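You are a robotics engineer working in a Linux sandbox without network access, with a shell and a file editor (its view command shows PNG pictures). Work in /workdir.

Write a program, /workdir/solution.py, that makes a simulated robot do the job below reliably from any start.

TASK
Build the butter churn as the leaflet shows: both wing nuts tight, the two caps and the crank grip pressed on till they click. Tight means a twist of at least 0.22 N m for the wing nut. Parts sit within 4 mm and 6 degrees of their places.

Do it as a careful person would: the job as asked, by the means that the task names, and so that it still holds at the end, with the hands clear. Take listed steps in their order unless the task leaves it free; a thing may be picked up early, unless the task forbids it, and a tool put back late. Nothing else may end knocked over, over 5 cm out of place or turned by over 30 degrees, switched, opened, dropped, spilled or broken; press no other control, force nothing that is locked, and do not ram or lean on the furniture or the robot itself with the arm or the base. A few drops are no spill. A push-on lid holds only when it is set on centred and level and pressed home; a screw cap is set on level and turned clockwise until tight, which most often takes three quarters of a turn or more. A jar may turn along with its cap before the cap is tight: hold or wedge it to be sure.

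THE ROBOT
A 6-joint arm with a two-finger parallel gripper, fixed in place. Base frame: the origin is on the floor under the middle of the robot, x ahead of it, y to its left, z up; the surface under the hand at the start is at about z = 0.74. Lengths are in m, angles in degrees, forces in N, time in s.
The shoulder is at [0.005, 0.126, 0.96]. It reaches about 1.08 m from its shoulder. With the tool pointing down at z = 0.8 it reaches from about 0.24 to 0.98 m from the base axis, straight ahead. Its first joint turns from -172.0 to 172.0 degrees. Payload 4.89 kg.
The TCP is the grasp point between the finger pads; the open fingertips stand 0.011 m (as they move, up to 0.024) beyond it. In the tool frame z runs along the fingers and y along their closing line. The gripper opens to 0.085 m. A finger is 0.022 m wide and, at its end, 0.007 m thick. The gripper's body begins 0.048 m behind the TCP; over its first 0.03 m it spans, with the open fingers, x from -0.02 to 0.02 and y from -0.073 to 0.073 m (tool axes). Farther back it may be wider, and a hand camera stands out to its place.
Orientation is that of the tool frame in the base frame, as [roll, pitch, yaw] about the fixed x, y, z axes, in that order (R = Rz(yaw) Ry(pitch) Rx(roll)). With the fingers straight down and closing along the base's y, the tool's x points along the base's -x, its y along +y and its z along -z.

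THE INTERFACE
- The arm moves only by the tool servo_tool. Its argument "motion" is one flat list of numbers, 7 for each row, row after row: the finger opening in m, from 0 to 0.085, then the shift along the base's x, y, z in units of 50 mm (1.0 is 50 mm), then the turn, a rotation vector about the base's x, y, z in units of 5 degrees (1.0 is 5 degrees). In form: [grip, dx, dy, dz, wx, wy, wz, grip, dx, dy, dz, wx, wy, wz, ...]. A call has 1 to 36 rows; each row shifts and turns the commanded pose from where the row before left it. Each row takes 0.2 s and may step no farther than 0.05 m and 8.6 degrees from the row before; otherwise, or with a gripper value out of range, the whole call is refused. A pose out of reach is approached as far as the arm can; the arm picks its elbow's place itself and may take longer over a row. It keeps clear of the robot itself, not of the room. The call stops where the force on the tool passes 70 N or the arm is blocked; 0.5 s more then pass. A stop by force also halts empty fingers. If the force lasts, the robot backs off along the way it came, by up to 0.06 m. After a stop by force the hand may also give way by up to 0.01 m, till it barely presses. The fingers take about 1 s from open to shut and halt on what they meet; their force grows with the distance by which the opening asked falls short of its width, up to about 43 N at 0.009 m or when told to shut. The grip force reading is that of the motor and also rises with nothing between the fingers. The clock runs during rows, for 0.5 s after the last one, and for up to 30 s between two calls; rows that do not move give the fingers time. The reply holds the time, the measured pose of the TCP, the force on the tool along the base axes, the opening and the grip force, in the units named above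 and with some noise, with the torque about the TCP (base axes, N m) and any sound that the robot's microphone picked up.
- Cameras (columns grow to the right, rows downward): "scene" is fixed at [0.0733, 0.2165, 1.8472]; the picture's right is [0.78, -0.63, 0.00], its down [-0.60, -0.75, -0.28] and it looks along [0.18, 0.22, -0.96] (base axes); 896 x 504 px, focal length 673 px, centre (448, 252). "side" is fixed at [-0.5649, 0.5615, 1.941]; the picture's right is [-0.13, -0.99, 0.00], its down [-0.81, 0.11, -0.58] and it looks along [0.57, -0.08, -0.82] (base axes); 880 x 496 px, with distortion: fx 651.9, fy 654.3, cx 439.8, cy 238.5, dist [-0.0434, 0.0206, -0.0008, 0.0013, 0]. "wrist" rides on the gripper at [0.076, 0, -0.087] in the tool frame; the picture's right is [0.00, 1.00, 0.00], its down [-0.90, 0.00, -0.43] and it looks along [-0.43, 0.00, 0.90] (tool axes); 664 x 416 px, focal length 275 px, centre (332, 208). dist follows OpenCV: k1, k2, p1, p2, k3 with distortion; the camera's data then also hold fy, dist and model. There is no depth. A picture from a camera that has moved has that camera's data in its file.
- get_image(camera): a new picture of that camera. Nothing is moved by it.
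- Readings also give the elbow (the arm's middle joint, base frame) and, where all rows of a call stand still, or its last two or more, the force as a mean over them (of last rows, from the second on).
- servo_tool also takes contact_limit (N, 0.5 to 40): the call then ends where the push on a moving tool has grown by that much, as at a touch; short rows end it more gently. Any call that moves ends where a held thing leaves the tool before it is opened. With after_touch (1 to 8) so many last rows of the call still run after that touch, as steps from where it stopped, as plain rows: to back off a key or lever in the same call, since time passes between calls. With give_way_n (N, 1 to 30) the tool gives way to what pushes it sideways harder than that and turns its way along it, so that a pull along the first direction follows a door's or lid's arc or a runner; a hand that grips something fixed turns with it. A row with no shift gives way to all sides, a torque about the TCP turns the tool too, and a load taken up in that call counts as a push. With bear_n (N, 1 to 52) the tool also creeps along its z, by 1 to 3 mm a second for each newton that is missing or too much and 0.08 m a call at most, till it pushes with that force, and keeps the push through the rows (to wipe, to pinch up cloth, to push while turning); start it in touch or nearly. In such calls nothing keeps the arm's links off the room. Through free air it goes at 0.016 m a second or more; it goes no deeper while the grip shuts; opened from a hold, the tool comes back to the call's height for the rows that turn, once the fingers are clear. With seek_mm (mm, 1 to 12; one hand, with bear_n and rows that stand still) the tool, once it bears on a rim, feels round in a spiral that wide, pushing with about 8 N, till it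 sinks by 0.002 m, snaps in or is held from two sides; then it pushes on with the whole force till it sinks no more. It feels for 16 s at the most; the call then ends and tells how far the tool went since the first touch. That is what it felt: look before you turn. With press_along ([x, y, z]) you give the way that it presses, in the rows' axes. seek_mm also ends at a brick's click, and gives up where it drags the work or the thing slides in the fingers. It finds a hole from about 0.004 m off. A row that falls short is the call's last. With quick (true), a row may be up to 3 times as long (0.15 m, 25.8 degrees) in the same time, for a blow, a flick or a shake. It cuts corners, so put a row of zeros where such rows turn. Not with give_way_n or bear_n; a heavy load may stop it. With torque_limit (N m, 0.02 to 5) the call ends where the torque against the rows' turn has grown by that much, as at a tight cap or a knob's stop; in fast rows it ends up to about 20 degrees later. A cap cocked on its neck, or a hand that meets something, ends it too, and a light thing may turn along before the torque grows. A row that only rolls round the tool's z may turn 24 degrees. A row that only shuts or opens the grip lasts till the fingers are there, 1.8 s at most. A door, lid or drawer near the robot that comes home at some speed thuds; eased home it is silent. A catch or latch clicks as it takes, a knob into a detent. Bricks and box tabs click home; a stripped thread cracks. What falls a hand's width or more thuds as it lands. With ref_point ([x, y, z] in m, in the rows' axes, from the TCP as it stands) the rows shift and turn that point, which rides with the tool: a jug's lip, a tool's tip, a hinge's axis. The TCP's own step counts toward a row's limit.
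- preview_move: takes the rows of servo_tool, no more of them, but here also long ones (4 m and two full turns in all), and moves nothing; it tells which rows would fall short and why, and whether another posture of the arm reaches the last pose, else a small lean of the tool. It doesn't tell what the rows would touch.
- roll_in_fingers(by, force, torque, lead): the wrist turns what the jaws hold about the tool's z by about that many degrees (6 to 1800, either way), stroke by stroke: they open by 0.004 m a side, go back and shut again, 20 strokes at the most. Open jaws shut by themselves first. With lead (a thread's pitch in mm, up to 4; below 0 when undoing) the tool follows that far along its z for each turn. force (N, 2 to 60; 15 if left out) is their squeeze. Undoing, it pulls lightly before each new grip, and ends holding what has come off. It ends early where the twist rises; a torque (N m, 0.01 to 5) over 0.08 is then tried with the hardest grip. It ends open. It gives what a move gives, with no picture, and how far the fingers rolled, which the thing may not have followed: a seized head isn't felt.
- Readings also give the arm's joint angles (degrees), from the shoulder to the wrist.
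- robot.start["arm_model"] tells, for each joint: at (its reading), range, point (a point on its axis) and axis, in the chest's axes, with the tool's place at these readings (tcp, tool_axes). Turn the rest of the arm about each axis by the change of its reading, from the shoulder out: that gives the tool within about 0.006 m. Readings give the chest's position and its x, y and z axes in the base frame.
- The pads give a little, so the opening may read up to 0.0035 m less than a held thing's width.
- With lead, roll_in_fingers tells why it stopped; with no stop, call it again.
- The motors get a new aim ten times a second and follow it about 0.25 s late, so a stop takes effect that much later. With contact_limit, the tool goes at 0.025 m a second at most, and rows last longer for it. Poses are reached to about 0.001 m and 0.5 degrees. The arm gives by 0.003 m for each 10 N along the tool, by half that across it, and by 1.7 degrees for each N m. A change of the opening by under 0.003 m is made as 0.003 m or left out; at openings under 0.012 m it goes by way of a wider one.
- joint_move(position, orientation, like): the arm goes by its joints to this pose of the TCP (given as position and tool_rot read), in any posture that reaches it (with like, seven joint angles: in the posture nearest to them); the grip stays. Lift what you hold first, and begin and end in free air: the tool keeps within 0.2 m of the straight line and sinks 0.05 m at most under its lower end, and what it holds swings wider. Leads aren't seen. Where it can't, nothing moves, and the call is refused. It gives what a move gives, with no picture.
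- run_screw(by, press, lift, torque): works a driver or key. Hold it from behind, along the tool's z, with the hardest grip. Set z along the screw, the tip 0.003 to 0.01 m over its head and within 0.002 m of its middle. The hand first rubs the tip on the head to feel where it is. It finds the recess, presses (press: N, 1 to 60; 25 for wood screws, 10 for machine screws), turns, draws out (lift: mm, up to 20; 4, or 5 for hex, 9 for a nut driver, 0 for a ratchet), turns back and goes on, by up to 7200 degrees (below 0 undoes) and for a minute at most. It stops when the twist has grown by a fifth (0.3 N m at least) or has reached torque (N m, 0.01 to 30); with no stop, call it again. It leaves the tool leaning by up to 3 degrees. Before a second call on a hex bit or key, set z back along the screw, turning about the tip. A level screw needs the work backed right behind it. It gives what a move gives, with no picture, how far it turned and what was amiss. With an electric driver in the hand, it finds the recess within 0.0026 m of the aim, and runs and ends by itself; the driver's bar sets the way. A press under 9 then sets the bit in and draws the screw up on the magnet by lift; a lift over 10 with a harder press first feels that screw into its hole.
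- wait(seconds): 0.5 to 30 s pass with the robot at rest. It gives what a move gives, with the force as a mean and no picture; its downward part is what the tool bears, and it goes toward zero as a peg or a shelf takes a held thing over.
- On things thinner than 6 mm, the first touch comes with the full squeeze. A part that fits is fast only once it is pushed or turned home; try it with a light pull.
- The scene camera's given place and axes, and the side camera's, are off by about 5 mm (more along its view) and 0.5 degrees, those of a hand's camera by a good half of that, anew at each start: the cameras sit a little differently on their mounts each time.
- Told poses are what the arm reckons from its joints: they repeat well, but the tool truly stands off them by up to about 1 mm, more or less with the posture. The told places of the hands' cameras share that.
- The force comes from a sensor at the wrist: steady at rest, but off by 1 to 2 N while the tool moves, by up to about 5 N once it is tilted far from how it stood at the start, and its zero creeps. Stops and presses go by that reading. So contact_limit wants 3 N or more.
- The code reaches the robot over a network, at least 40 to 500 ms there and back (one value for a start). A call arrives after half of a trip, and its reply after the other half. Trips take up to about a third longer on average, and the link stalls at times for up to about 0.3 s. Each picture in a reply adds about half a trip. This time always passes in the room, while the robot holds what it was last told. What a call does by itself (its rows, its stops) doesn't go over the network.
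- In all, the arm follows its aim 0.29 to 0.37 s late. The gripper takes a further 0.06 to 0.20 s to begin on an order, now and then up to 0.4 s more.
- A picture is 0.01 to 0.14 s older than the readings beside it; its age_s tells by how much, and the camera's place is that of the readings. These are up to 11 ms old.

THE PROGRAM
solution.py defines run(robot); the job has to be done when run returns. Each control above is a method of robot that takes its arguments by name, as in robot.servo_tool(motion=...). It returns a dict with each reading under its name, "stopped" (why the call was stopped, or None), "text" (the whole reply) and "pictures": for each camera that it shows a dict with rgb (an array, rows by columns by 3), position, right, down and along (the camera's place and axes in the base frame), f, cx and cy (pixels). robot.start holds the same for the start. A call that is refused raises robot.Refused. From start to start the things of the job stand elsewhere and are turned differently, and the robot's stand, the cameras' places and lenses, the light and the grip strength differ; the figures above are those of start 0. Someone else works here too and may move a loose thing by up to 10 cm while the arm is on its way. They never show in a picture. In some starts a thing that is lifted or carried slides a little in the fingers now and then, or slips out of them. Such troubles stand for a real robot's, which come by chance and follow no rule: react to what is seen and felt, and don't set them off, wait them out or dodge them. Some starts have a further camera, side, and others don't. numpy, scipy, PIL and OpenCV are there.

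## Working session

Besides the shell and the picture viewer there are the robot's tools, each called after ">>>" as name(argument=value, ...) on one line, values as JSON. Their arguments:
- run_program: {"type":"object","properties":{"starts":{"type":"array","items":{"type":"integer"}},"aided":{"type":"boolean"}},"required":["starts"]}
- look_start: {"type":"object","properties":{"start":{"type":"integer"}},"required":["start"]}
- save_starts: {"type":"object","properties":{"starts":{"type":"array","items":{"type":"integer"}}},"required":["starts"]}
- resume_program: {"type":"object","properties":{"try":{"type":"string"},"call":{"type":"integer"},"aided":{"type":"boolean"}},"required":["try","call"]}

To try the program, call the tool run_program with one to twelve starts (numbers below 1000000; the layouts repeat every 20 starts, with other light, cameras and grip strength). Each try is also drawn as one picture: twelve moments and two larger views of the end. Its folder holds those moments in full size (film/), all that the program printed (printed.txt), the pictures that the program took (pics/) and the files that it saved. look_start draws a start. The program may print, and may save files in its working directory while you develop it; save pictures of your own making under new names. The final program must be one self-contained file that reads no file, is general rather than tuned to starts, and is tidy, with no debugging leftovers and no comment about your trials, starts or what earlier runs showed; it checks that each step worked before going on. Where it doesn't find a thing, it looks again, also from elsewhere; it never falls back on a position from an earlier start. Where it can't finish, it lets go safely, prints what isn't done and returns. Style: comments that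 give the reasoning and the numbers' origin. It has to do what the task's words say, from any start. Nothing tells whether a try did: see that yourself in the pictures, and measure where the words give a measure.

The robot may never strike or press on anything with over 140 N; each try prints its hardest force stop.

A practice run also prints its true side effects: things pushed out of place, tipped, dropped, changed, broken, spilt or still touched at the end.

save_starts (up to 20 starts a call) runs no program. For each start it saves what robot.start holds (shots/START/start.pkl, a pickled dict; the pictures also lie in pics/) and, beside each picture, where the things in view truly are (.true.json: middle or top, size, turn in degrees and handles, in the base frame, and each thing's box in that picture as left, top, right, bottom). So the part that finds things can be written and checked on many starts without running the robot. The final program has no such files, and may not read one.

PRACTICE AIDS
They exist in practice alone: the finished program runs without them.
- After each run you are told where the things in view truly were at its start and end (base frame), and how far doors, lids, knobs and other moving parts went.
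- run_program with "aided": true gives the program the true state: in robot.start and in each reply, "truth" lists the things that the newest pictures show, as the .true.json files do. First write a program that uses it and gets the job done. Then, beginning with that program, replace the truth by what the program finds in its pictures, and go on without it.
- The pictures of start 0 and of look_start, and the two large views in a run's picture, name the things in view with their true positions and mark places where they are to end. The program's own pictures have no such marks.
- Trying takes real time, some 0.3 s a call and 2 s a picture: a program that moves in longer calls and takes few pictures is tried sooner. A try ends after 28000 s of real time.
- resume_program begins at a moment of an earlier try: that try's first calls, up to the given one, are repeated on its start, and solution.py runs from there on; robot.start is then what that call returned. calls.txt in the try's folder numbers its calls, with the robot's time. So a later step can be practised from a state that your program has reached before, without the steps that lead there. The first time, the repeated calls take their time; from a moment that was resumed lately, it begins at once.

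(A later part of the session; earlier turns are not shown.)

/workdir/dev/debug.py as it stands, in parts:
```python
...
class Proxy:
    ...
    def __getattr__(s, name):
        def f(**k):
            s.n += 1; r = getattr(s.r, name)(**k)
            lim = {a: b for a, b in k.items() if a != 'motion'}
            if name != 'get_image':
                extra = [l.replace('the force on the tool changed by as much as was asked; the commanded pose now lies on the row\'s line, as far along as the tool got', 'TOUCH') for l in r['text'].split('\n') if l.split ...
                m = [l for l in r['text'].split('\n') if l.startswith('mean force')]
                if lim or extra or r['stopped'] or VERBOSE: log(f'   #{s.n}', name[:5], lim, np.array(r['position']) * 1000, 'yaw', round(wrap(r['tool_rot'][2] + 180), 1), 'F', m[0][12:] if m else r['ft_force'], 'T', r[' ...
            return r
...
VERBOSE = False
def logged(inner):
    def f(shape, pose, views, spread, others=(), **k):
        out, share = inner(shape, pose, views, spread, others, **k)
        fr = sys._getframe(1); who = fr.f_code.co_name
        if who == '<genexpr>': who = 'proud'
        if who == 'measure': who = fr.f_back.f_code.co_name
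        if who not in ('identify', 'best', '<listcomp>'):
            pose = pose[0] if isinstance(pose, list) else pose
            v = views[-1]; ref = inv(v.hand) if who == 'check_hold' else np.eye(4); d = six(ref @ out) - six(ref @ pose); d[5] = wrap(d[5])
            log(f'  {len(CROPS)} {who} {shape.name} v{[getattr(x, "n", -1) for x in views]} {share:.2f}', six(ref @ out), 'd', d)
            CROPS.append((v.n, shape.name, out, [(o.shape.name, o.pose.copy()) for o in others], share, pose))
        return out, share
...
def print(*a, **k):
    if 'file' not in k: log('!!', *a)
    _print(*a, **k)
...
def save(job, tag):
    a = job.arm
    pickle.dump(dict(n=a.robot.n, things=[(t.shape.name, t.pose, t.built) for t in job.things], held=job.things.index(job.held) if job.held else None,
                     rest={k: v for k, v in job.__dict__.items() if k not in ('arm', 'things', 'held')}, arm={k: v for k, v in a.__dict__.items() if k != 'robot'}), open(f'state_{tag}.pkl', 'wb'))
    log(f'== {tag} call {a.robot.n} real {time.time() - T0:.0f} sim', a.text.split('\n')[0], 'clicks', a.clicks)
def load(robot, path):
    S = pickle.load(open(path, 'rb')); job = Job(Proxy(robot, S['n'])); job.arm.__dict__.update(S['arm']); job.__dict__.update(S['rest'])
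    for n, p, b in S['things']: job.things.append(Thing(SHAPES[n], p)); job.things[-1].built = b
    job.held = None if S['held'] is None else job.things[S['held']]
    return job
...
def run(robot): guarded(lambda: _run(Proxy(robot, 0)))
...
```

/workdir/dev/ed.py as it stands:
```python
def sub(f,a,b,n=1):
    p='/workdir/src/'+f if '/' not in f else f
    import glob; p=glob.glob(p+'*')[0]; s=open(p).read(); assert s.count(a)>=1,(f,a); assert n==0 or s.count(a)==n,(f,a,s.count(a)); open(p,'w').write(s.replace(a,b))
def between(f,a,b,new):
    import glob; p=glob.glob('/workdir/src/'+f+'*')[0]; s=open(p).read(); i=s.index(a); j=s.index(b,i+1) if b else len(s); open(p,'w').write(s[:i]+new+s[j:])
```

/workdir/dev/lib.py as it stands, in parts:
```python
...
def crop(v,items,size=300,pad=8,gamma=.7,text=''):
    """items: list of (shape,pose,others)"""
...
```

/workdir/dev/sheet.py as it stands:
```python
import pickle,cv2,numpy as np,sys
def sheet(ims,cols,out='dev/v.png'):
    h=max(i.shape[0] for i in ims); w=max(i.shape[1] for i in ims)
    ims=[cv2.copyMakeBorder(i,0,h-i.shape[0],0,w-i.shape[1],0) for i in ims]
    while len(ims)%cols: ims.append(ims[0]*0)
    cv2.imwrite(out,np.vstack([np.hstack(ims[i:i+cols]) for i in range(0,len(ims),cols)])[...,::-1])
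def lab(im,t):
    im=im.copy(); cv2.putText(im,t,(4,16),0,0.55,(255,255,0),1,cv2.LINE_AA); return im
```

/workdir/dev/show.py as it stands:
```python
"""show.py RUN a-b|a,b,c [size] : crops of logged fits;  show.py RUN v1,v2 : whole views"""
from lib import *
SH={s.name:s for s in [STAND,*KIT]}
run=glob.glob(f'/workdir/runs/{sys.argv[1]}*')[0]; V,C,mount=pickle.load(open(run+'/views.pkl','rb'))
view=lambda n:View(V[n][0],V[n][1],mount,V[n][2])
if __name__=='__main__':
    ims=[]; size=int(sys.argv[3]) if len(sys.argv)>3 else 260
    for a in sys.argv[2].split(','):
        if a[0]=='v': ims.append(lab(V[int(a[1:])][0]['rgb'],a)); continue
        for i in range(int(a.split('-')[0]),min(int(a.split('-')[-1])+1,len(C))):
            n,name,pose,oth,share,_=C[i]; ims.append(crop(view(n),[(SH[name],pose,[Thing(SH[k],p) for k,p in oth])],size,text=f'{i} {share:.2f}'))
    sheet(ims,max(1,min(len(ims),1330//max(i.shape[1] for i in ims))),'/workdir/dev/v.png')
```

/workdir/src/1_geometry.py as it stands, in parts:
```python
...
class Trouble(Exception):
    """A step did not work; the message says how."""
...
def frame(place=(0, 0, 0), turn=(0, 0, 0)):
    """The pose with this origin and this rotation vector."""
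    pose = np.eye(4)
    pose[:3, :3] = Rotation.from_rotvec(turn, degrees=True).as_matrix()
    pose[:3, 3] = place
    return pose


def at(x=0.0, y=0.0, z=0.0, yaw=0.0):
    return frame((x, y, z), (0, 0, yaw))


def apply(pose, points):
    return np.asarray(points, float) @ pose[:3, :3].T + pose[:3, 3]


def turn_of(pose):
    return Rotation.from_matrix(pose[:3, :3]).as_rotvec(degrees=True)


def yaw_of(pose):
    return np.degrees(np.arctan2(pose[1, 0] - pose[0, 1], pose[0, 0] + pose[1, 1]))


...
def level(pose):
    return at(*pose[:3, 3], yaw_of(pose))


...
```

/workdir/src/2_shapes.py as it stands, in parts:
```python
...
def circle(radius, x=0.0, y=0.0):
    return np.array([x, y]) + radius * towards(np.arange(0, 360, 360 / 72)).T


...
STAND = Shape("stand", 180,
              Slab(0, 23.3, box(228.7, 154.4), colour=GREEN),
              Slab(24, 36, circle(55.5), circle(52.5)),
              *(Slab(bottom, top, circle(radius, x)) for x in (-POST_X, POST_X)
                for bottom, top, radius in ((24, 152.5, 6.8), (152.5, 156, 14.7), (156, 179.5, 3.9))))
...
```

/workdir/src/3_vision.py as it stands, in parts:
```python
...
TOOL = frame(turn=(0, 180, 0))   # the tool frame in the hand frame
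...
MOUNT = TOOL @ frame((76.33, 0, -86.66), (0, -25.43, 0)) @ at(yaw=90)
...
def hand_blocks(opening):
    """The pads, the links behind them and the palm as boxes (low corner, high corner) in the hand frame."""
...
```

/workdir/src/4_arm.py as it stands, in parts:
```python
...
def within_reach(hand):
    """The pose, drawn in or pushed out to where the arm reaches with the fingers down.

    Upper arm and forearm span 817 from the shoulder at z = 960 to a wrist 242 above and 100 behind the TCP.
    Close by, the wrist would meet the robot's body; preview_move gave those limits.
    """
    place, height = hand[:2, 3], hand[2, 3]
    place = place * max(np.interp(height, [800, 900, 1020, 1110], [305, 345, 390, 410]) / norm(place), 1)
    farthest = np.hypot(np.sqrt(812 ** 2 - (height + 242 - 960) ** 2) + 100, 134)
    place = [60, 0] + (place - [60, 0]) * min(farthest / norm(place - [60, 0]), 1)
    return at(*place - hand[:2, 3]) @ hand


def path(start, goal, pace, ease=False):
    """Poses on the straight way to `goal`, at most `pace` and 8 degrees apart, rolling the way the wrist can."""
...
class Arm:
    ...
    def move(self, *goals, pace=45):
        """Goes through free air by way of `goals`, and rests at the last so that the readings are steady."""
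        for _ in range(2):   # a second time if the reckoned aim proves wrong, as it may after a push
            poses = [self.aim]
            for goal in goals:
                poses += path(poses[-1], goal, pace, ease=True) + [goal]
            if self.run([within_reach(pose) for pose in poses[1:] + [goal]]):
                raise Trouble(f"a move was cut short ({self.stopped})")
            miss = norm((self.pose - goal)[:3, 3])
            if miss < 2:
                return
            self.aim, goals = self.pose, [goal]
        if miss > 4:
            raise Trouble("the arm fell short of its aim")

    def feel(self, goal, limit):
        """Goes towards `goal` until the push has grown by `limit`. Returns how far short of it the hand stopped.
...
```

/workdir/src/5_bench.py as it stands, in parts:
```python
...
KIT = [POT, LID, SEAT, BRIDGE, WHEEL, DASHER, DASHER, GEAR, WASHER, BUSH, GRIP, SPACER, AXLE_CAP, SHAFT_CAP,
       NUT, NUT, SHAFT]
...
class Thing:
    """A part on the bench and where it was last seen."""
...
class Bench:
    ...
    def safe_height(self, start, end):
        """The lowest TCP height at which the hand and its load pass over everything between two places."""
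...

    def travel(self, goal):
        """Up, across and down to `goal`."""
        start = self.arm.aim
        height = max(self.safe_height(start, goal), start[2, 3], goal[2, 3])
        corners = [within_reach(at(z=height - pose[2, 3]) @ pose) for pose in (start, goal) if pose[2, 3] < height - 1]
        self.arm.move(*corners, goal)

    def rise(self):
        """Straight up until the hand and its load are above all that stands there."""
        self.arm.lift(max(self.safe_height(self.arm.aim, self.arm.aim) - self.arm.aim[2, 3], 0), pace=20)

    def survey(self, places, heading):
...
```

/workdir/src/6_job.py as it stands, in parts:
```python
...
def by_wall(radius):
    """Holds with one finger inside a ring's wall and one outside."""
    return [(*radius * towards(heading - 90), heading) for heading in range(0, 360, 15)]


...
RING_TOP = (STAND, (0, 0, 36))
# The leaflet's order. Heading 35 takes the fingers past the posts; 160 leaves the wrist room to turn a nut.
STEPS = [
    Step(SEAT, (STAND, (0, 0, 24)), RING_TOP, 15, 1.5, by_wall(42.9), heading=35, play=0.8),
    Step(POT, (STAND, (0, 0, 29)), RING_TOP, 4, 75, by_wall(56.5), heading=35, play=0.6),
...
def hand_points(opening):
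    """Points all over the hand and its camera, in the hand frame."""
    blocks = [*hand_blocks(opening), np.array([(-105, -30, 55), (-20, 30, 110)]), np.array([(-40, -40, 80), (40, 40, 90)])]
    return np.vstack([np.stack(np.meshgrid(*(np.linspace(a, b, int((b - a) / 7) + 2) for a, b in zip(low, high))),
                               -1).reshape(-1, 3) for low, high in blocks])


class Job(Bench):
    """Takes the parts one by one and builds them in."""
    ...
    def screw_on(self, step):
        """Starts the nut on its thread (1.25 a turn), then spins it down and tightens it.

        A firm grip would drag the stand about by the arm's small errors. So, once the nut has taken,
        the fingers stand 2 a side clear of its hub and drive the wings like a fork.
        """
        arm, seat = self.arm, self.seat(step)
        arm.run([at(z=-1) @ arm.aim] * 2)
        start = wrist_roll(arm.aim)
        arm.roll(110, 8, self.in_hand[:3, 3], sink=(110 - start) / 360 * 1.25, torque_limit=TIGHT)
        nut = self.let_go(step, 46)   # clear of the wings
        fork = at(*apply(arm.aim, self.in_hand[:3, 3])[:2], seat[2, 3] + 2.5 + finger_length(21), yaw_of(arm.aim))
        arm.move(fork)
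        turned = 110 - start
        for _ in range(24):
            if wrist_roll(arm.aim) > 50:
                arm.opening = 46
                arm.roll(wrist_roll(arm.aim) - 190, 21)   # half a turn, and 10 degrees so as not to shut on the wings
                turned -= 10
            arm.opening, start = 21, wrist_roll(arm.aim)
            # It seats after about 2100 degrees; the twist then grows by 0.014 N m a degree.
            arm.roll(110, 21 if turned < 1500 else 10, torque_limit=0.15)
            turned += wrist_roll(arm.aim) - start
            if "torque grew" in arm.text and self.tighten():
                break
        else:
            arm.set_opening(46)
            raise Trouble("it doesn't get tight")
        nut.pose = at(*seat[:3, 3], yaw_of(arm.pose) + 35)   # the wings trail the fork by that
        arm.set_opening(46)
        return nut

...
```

View /workdir/runs/023_start4/film.png

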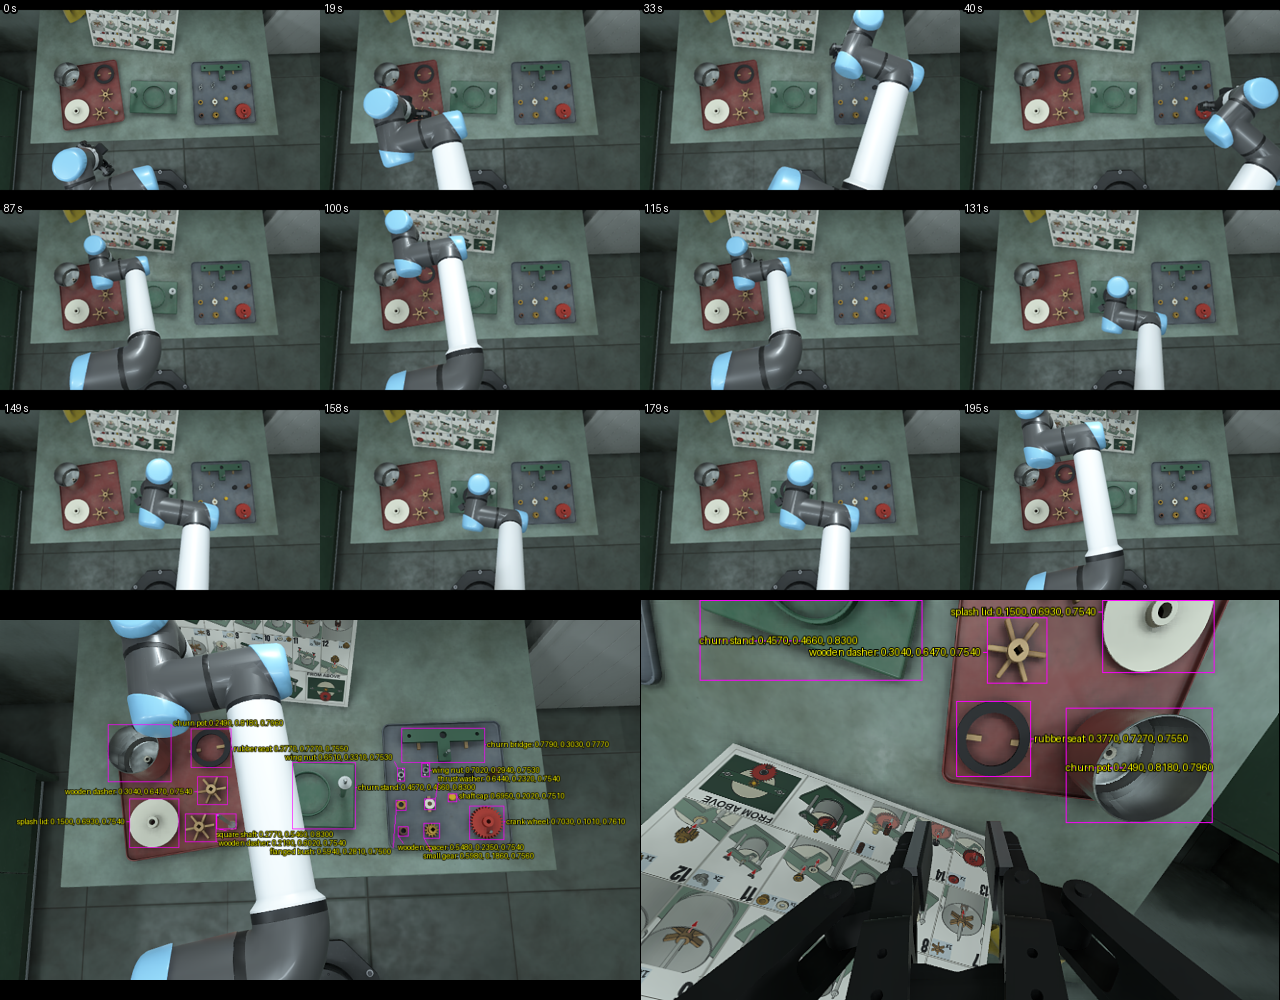

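```bash
cd /workdir; sed -i "s/if who not in ('identify', 'best', '<listcomp>'):/if who not in ('identify', 'best_fit', '<listcomp>', '<lambda>'):/" dev/debug.py; grep -v "best_fit\|check_hold" runs/023_start4/log.txt | sed -n '14,60p' | cut -c1-290; grep -h "^== 0" runs/023*/log.txt
```

```text
   short pick 0.0 [ 0.43 -0.06]
  43 line_up stand v[16] 0.64 [456.56 466.16 740.74  -0.    -0.   -48.52] d [-0.22  0.17  0.62 -0.    0.    0.1 ]
!! The rubber seat: the arm fell short of its aim.
  55 line_up stand v[17] 0.68 [456.61 466.11 741.1   -0.    -0.   -48.48] d [ 0.04 -0.05  0.35  0.   -0.    0.04]
!! The rubber seat: the arm fell short of its aim.
  67 line_up stand v[18] 0.69 [456.99 466.11 741.33  -0.    -0.   -48.49] d [ 0.38  0.01  0.23  0.   -0.   -0.01]
   #60 servo {} [448.6 424.8 815.4] yaw -13.7 F [-10.71, -3.3, 17.47] T [0.11, -0.01, -0.01] w 15.6 35.3 ['stopped in row 13: the force on the tool passed its limit at 70 N (the readings are from after the stop); the commanded pose is now the measured one']
!! The rubber seat: a move was cut short (stopped in row 13: the force on the tool passed its limit at 70 N (the readings are from after the stop); the commanded pose is now the measured one).
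  79 line_up stand v[19] 0.69 [456.87 466.2  741.42   0.    -0.   -48.46] d [-0.12  0.08  0.09  0.   -0.    0.02]
  90 line_up stand v[20] 0.48 [456.82 466.05 741.41   0.    -0.   -48.63] d [-0.05 -0.14 -0.01  0.    0.   -0.17]
!! The rubber seat: the arm fell short of its aim.
!! Given up: the arm fell short of its aim. Not built in: rubber seat, pot, shaft, dasher, spacer, dasher, splash lid, bridge, thrust washer, flanged bush, wing nut, wing nut, small gear, crank wheel, black cap, yellow cap, crank grip.
   #74 servo {'contact_limit': 5} [413.4 706.8 779.5] yaw 60.1 F [0.5, -0.5, 3.1] T [0.12, 0.32, 0.04] w 15.2 34.1 
   short withdraw 0.8 [-0.46 -0.12]
== end call 76 real 585 sim clock: 194.4 clicks 0
== 0 call 21 real 453 sim clock: 47.8 clicks 0
== 0 call 21 real 460 sim clock: 44.1 clicks 0
== 0 call 21 real 452 sim clock: 40.6 clicks 0
== 0 call 21 real 449 sim clock: 38.0 clicks 0
== 0 call 21 real 446 sim clock: 38.5 clicks 0
== 0 call 21 real 444 sim clock: 46.5 clicks 0
== 0 call 21 real 446 sim clock: 42.9 clicks 0
== 0 call 21 real 454 sim clock: 39.9 clicks 0
== 0 call 21 real 469 sim clock: 47.2 clicks 0
== 0 call 21 real 449 sim clock: 48.2 clicks 0
== 0 call 21 real 463 sim clock: 41.1 clicks 0
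```

```bash
cd /workdir; grep  "check_hold" runs/023_start4/log.txt | tail -8 | cut -c1-200;  sed -n '46,76p' runs/023_start4/calls.txt | tr '\n' ';'; cd dev; cat > t.py <<'E'
from lib import *
for s,n in ((4,20),(12,17),(3,14)):
    V,C,m=pickle.load(open(f'/workdir/runs/023_start{s}/views.pkl','rb')); print(s,V[n][1][:3,3],turn_of(inv(level(V[n][1]))@V[n][1]),yaw_of(V[n][1]),(inv(MOUNT)@m)[:3,3])
E
python3 t.py; python3 show.py 023_start4 v19,v20; ls ../runs/023_start4/film
```

```text
  45 check_hold rubber seat v[17] 0.55 [  0.11  42.54 -25.32   2.32   0.23 -60.02] d [ 0.37 -0.06  0.2   0.22  0.54 -0.01]
  53 check_hold rubber seat v[17] 0.55 [  0.13  42.56 -25.4    2.37   0.35 -60.02] d [ 0.4  -0.04  0.12  0.26  0.66 -0.01]
  57 check_hold rubber seat v[18] 0.56 [  0.09  42.53 -25.33   2.45   0.3  -60.02] d [-0.02 -0.01 -0.01  0.13  0.07 -0.  ]
  65 check_hold rubber seat v[18] 0.56 [  0.1   42.53 -25.37   2.52   0.3  -60.02] d [-0.01 -0.   -0.05  0.2   0.07 -0.  ]
  69 check_hold rubber seat v[19] 0.56 [  0.07  42.53 -25.39   2.38   0.4  -60.02] d [-0.01  0.01 -0.07 -0.07  0.1  -0.  ]
  77 check_hold rubber seat v[19] 0.56 [  0.08  42.55 -25.43   2.41   0.42 -60.02] d [-0.    0.02 -0.1  -0.05  0.12 -0.  ]
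  81 check_hold rubber seat v[20] 0.53 [ -0.03  42.46 -25.49   1.34   0.09 -60.02] d [-0.11 -0.08 -0.1  -1.05 -0.3   0.  ]
  89 check_hold rubber seat v[20] 0.54 [ -0.12  42.39 -25.36   1.1    0.05 -60.02] d [-0.2  -0.14  0.03 -1.29 -0.35  0.  ]
46 128.1 s servo_tool;47 129.6 s servo_tool;48 131.0 s servo_tool;49 134.7 s servo_tool;50 136.3 s servo_tool;51 138.4 s servo_tool;52 138.7 s get_image;53 142.6 s servo_tool;54 144.1 s servo_tool;55 145.5 s servo_tool;56 149.2 s servo_tool;57 150.8 s servo_tool;58 152.9 s servo_tool;59 153.2 s get_image;60 156.7 s servo_tool;61 158.1 s servo_tool;62 161.9 s servo_tool;63 164.1 s servo_tool;64 164.4 s get_image;65 168.2 s servo_tool;66 169.8 s servo_tool;67 170.1 s get_image;68 171.9 s servo_tool;69 173.5 s servo_tool;70 174.8 s servo_tool;71 178.6 s servo_tool;72 180.3 s servo_tool;73 186.1 s servo_tool;74 189.3 s servo_tool;75 191.2 s servo_tool;76 194.4 s servo_tool;4 [448.6 425.4 814.4] [-1.53  1.01  0.  ] -13.514991589368135 [ 0.76  3.77 -2.57]
12 [331.9 466.6 809.5] [-0.41  0.23  0.  ] -25.08747209999425 [-1.08 -0.13  4.59]
3 [464.5 443.5 811.2] [ 1.02 -7.94  0.  ] -14.006695512146447 [-0.56 -2.67  0.04]
00_0s.png
01_19s.png
02_33s.png
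03_40s.png
04_87s.png
05_100s.png
06_115s.png
07_131s.png
08_149s.png
09_158s.png
10_179s.png
11_195s.png
```

View /workdir/dev/v.png

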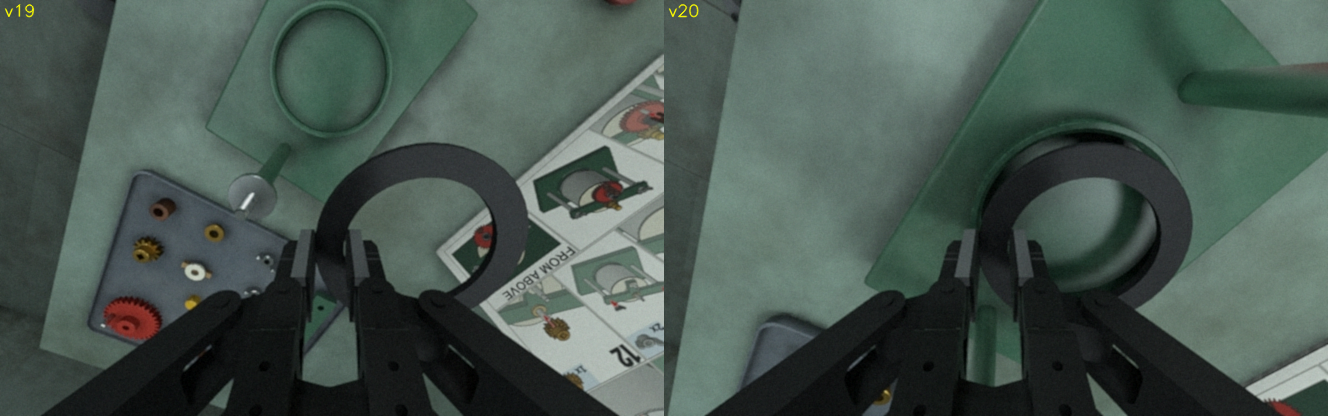

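```bash
cd /workdir; python3 - <<'E'
from PIL import Image
im=Image.open('runs/023_start4/film/09_158s.png'); print(im.size)
w,h=im.size
im.crop((int(w*.35),int(h*.25),int(w*.75),int(h*.8))).resize((900,700),Image.BICUBIC).save('dev/v.png')
E
cat runs/023_start4/printed.txt | head -3; python3 - <<'E'
import pickle
S=pickle.load(open('/workdir/shots/4/start.pkl','rb')); print(S['pictures'].keys()); print(S['text'][:600])
E
```

```text
(640, 400)
The rubber seat: a move was cut short (stopped in row 6: the held thing left the tool; the commanded pose is now the measured one).
The rubber seat: the arm fell short of its aim.
The rubber seat: the arm fell short of its aim.
dict_keys(['scene', 'wrist', 'side'])
clock: 0.0
position: [0.1323, 0.4152, 1.0096]
tool_rot: [179.9, 0.1, -179.9]
ft_force: [0.0, 0.0, 0.0]
ft_torque: [0.0, 0.0, 0.0]
gripper_width: 0.0853
gripper_force: 0.0
joint angles: [61.6, -9.7, 0.0, 118.7, 109.1, 90.0, 61.5]
elbow: [0.0199, -0.0599, 1.3788]
chest position: [0.0001, 0.0002, 0.9602]
chest axes: [[1.0, 0.0, 0.0], [0.0, 1.0, 0.0], [0.0, 0.0, 1.0]]
```

View /workdir/dev/v.png

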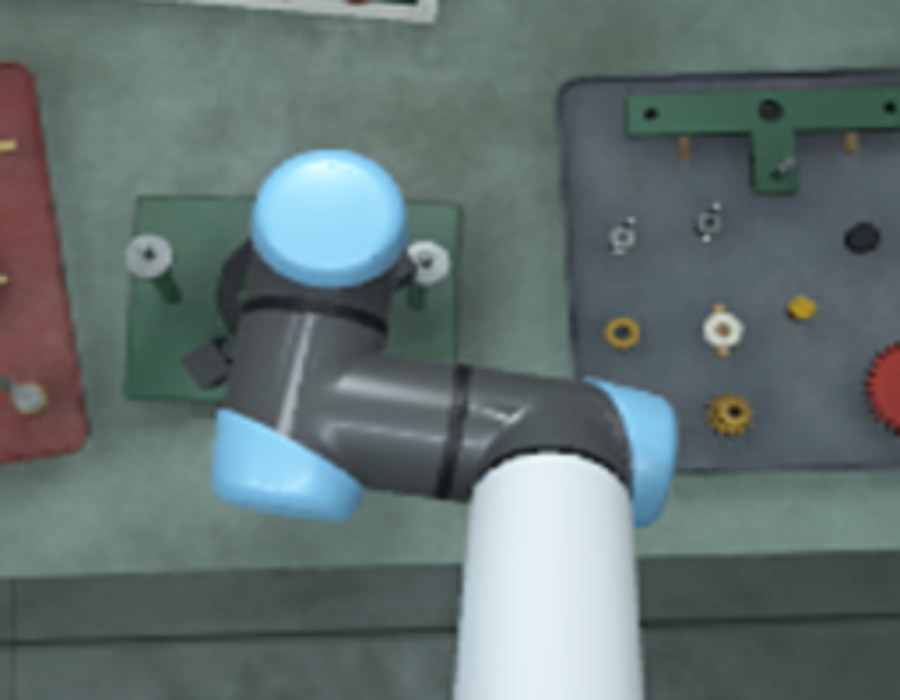

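```bash
cd /workdir/dev; cat > t.py <<'E'
from lib import *
ims=[]
for s in range(20):
    S=pickle.load(open(f'/workdir/shots/{s}/start.pkl','rb'))
    tool=frame(1000*np.array(S['position'])); tool[:3,:3]=Rotation.from_euler('xyz',S['tool_rot'],degrees=True).as_matrix(); H=tool@inv(TOOL)
    for cam in ('scene','side'):
        if cam not in S['pictures']: continue
        p=S['pictures'][cam]; R=np.array([p['right'],p['down'],p['along']]); e=1000*np.array(p['position'])
        def pr(q):
            l=(apply(H,q)-e)@R.T; return l[:,:2]/l[:,2:]*p['f']+[p['cx'],p['cy']]
        d=apply(inv(H),e)-[0,0,100]; d/=norm(d); c=pr([[0,0,90]])[0]
        if abs(d[1])>.35 and 60<c[0]<800 and 60<c[1]<440:
            x,y=c.astype(int)-60; im=cv2.resize((255*(p['rgb'][y:y+120,x:x+120]/255)**.55).astype(np.uint8),None,fx=3.6,fy=3.6,interpolation=cv2.INTER_CUBIC)
            for q in pr([[a,0,b] for a in (-100,-80,0,40,60,80) for b in (60,80,100,120,140)]):
                q=(q-[x,y])*3.6; cv2.circle(im,(int(q[0]),int(q[1])),1,(255,255,0),-1)
            ims.append((abs(d[1]),lab(im,f'{s} {cam} {d.round(1)}')))
ims.sort(key=lambda a:-a[0]); print(len(ims)); sheet([i for _,i in ims[:6]],3,'v.png')
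E
python3 t.py
```

```text
12
```

View /workdir/dev/v.png

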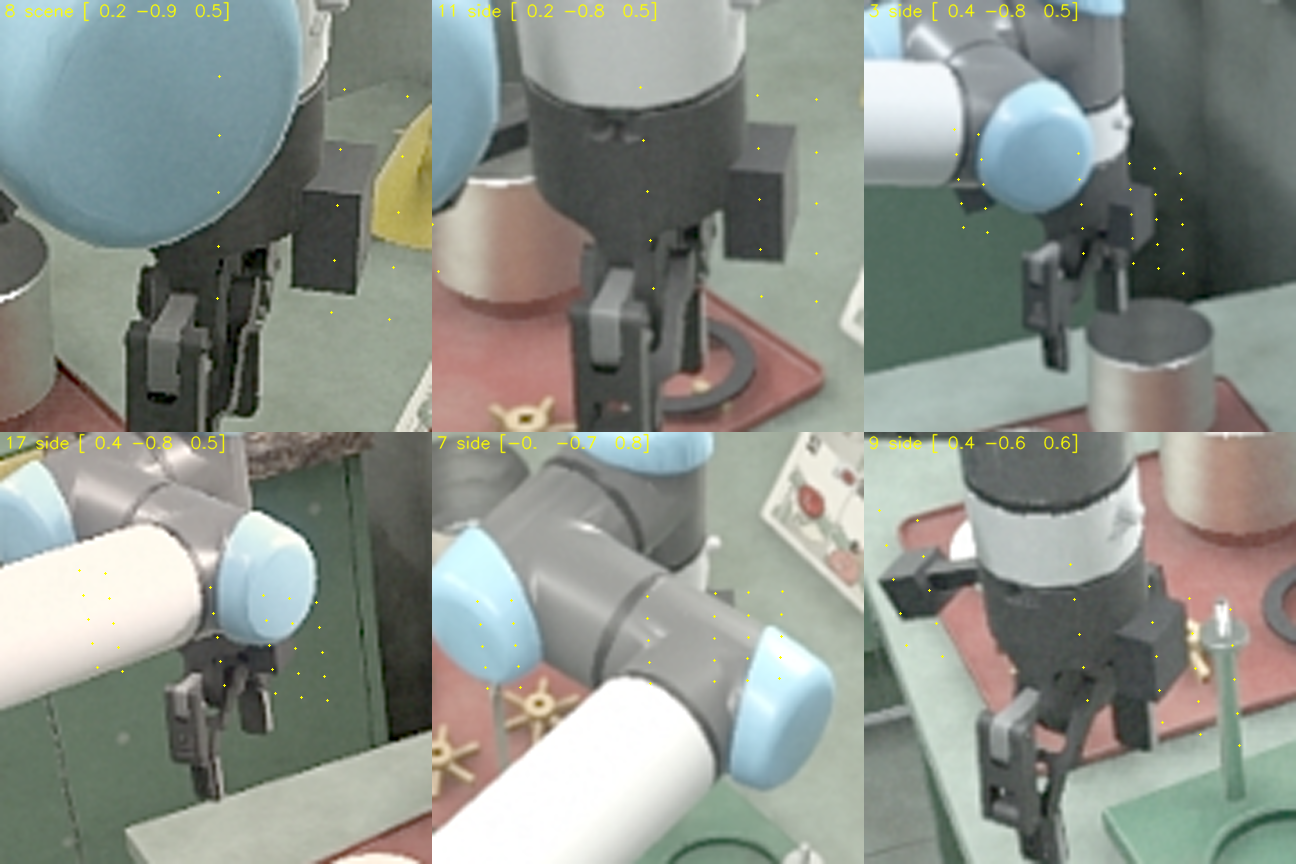

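```bash
cd /workdir; for s in 1 3 5 6 8 9 11 12 13 14; do echo "-- $s"; grep  "check_hold" runs/023_start$s/log.txt | awk 'NR%2==0' | sed 's/  */ /g' | cut -d' ' -f6- | cut -d']' -f1,2 | tr '\n' '|'; echo; done; sed -n 28,33p runs/023_start4/calls.txt; cd dev; python3 show.py 023_start3 v12,v13,v14
```

```text
-- 1
v[12] 0.56 [ 0.08 42.46 -25.42 0.55 -0.39 -59.9 |v[13] 0.55 [ 0.06 42.34 -25.29 0.62 0.12 -59.9 |v[14] 0.60 [ 0.01 42.34 -25.3 -0.17 -0.2 -59.9 |
-- 3
v[12] 0.62 [ 0.2 42.55 -26.11 -0.05 -0.06 -59.8 |v[13] 0.61 [ -4.12 42.89 -28.28 -7.33 2.92 -59.87|v[14] 0.63 [ -4.2 42.81 -28.29 -7.7 2.9 -59.88|
-- 5
v[12] 0.54 [ 0.23 42.57 -24.96 -0.14 0.55 -59.98|v[13] 0.55 [ 0.16 42.51 -24.88 -0.46 0.72 -60. |v[14] 0.62 [ 0.05 42.43 -24.79 -0.85 0.83 -60. |
-- 6
v[12] 0.59 [ 0.55 42.71 -25.75 0.32 0.1 -60.1 |v[13] 0.59 [ 0.5 42.61 -25.87 -0.21 0.44 -60.1 |v[14] 0.62 [ 0.43 42.6 -25.7 -0.35 0.39 -60.1 |
-- 8
v[12] 0.61 [ 0.27 42.71 -25.43 -0.19 0.63 -75.1 |v[13] 0.62 [ 0.17 42.69 -25.24 0.16 0.94 -75.1 |v[14] 0.63 [ -0.06 42.62 -25.21 -0.44 0.71 -75.1 |
-- 9
v[12] 0.60 [ 0.29 42.55 -25.89 -0.56 0.37 -59.7 |v[13] 0.62 [ 0.24 42.45 -25.87 -0.56 0.79 -59.7 |v[14] 0.65 [ 0.09 42.37 -25.87 -1.18 0.61 -59.7 |
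-- 11
v[12] 0.53 [ 0.51 42.56 -26.16 0.69 -0.03 -60. |v[13] 0.57 [ 0.44 42.48 -26.11 0.34 0.11 -60. |v[14] 0.64 [ 0.25 42.37 -26.02 -0.26 0.22 -60. |
-- 12
v[12] 0.58 [ 0.54 42.7 -25.43 1.29 -0.36 -60.08|v[15] 0.56 [ 0.85 42.85 -25.57 0.94 0.12 -60.1 |v[16] 0.58 [ 0.72 42.76 -25.36 0.42 0.44 -60.1 |v[17] 0.61 [ 0.66 42.69 -25.4 0.02 0.21 -60.1 |
-- 13
v[12] 0.50 [ 0.59 42.69 -25.42 0.9 -0.01 -59.8 |v[13] 0.54 [ 0.63 42.68 -25.51 0.6 0.19 -59.8 |v[14] 0.61 [ 0.49 42.63 -25.38 -0.11 0.17 -59.8 |
-- 14
v[12] 0.61 [ 0.75 42.52 -25.66 1.37 -0.3 -60.1 |v[13] 0.58 [ 0.57 42.41 -25.77 0.76 -0.11 -60.1 |v[14] 0.62 [ 0.37 42.37 -25.55 0.59 -0.27 -60.1 |
28 91.4 s servo_tool
29 93.7 s servo_tool
30 94.0 s get_image
31 96.2 s servo_tool
32 97.6 s servo_tool
33 99.5 s servo_tool
```

View /workdir/dev/v.png

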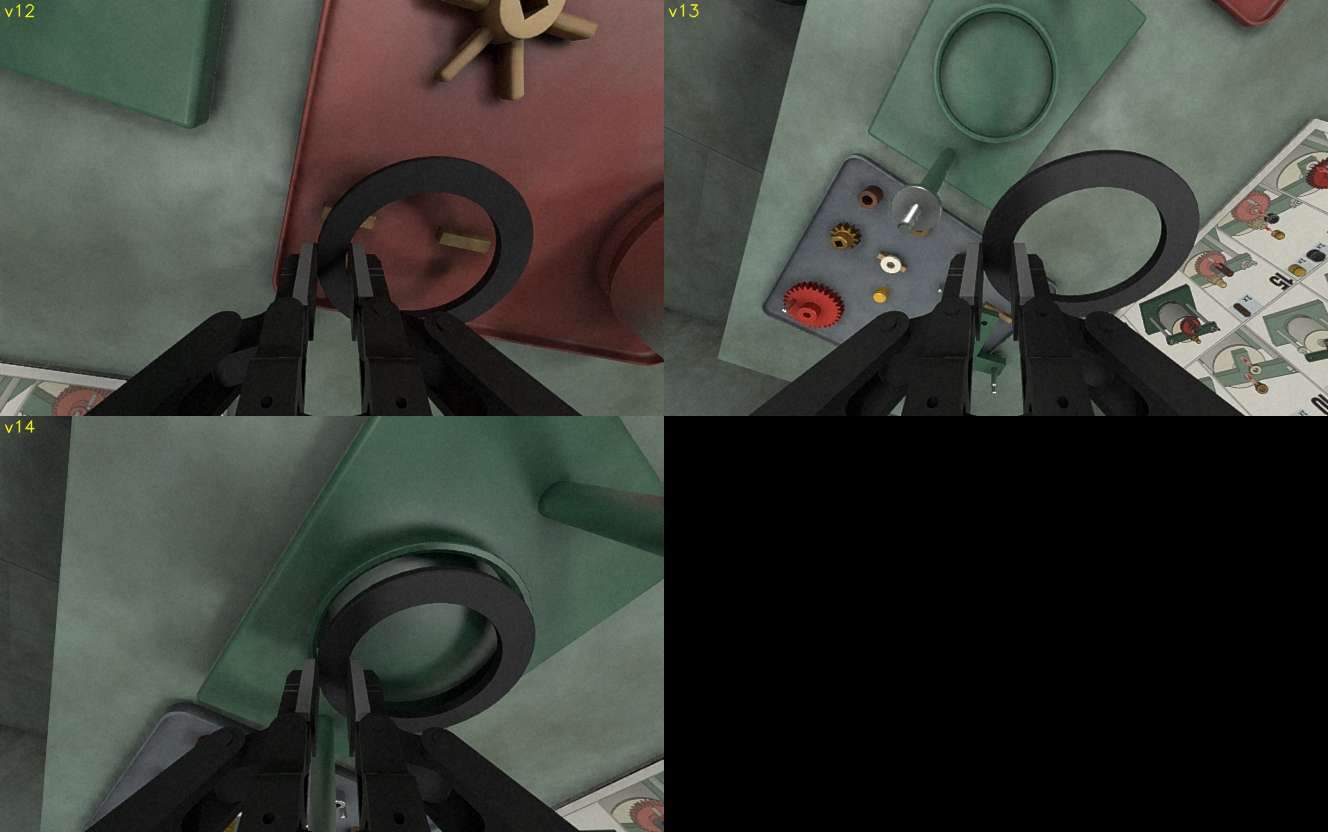

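```bash
cd /workdir/dev && cat > t2.py <<'E'
from ed import *
sub('4_','[305, 345, 390, 410]','[310, 355, 420, 435]')
sub('4_','''            self.aim, goals = self.pose, [goal]
        if miss > 4:
''','''            self.aim, goals = self.pose, [goal]
            if "out of reach" in self.text:   # as near as it gets: good enough for a look, and a touch is felt anyway
                return
        if miss > 4:
''')
between('5_','    def travel(self, goal):','    def rise(','''    def travel(self, goal):
        """Up, across and down to `goal`; where the hand dips in between things, it feels its way."""
        start = self.arm.aim
        height = max(self.safe_height(start, goal), start[2, 3], goal[2, 3])
        corners = [within_reach(at(z=height - pose[2, 3]) @ pose) for pose in (start, goal) if pose[2, 3] < height - 1]
        dip = max(self.safe_height(goal, goal) - 12 - goal[2, 3], 0)
        self.arm.move(*corners, at(z=dip) @ goal)
        if dip and self.arm.run(path(self.arm.aim, goal, 4) + [goal], contact_limit=8):
            raise Trouble("the hand met something on its way down")

''')
sub('6_','by_wall(42.9), heading=35','by_wall(42.9), heading=5')
sub('6_',"# The leaflet's order. Heading 35 takes the fingers past the posts; 160 leaves the wrist room to turn a nut.","# The leaflet's order. Headings 5 and 35 take the hand past the posts; 160 leaves the wrist room to turn a nut.")
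sub('6_','''    """Points all over the hand and its camera, in the hand frame."""
    blocks = [*hand_blocks(opening), np.array([(-105, -30, 55), (-20, 30, 110)]), np.array([(-40, -40, 80), (40, 40, 90)])]
''','''    """Points all over the hand, its camera behind and the box on its front, in the hand frame."""
    blocks = [*hand_blocks(opening), *np.array([[(-105, -20, 60), (-20, 20, 70)], [(-40, -40, 80), (40, 40, 85)],
                                                [(30, -22, 76), (58, 22, 80)]])]
''')
sub('/workdir/dev/debug.py',"if lim or extra or r['stopped'] or VERBOSE:","if lim and lim!={'contact_limit':8} or extra or r['stopped'] or VERBOSE:")
E
python3 t2.py; cat > dry.py <<'E'
"""Dry run of the job's logic on a stub robot (no physics; fits always succeed). dry.py [fault ...]"""
from lib import *
import random
S=pickle.load(open('/workdir/runs/022_start2/state_0.pkl','rb')); V,_,mount=pickle.load(open('/workdir/runs/022_start2/views.pkl','rb'))
SH={s.name:s for s in [STAND,*KIT]}
random.seed(int(sys.argv[1]) if len(sys.argv)>1 else 0); P=float(sys.argv[2]) if len(sys.argv)>2 else 0
class R:
    class Refused(Exception): pass
    def __init__(s): s.T=S['arm']['pose']@TOOL; s.w=.085; s.n=0; s.rolled=0; s.start=s.reply(); s.start['pictures']={'scene':{'position':[0,0,1.8],'along':[.4,.4,-.9]}}
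    def reply(s,text='',stopped=None,tz=0):
        return dict(position=s.T[:3,3]/1000,tool_rot=Rotation.from_matrix(s.T[:3,:3]).as_euler('xyz',degrees=True),gripper_width=s.w,ft_force=[0,0,0],ft_torque=[0,0,tz],stopped=stopped,text=text)
    def servo_tool(s,motion,**k):
        s.n+=1; m=np.reshape(motion,(-1,7)); assert 1<=len(m)<=36
        for r in m:
            roll=norm(r[1:4])<.02 and norm(r[4:6])<.05
            assert 0<=r[0]<=.085 and norm(r[1:4])<=1.0001 and norm(r[4:])*5<=(24 if roll else 8.6),r
            s.T=frame(s.T[:3,3]+r[1:4]*50,r[4:]*5)@at(*-s.T[:3,3])@s.T; s.w=r[0]
        if k.get('torque_limit')==.15:
            s.rolled+=1
            if s.rolled%11==0: return s.reply('torque grew','torque grew',.2)
        if k.get('bear_n')==24: return s.reply('heard: snap')
        if random.random()<P/8: return s.reply('x','the held thing left the tool')
        return s.reply(tz=.4)
    def get_image(s,camera):
        p=dict(V[20][0]); c=s.T@inv(TOOL)@MOUNT; p['right'],p['down'],p['along']=c[:3,:3].T; return {'pictures':{'wrist':p}}
_fit=fit
def fit(shape,pose,views,spread,others=(),pivot=None,reaches=None):
    if random.random()<.05: _fit(shape,pose,views,spread,others,pivot,(2,))
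    assert len(spread)==6
    return pose,(0.1 if random.random()<P/2 else .8)
_scan=scan
def scan(shape,view,base,centre,half,count):
    if half<30: _scan(shape,view,base,centre,half,count)
    return [at(*centre,base)]
def colour_match(*a): return 1
_tt=true_turn
def true_turn(s,p,v): _tt(s,p,v); return p
Job.holding=lambda self,step:self.held is not None and random.random()>P/3
def take_stock(self):
    for n,p,b in S['things']: self.things.append(Thing(SH[n],p)); self.things[-1].built=b
Job.take_stock=take_stock
r=R(); t=time.time(); run(r); print(r.n,'moves',round(time.time()-t),'s')
E
python3 dry.py
```

```text
The rubber seat is no longer where it was.
The rubber seat: it is nowhere to be seen.
The rubber seat: it is nowhere to be seen.
The rubber seat: it is nowhere to be seen.
The rubber seat: it is nowhere to be seen.
The rubber seat: it is nowhere to be seen.
Given up: it is nowhere to be seen. Not built in: rubber seat, pot, shaft, dasher, spacer, dasher, splash lid, bridge, thrust washer, flanged bush, wing nut, wing nut, small gear, crank wheel, black cap, yellow cap, crank grip.
112 moves 72 s
```

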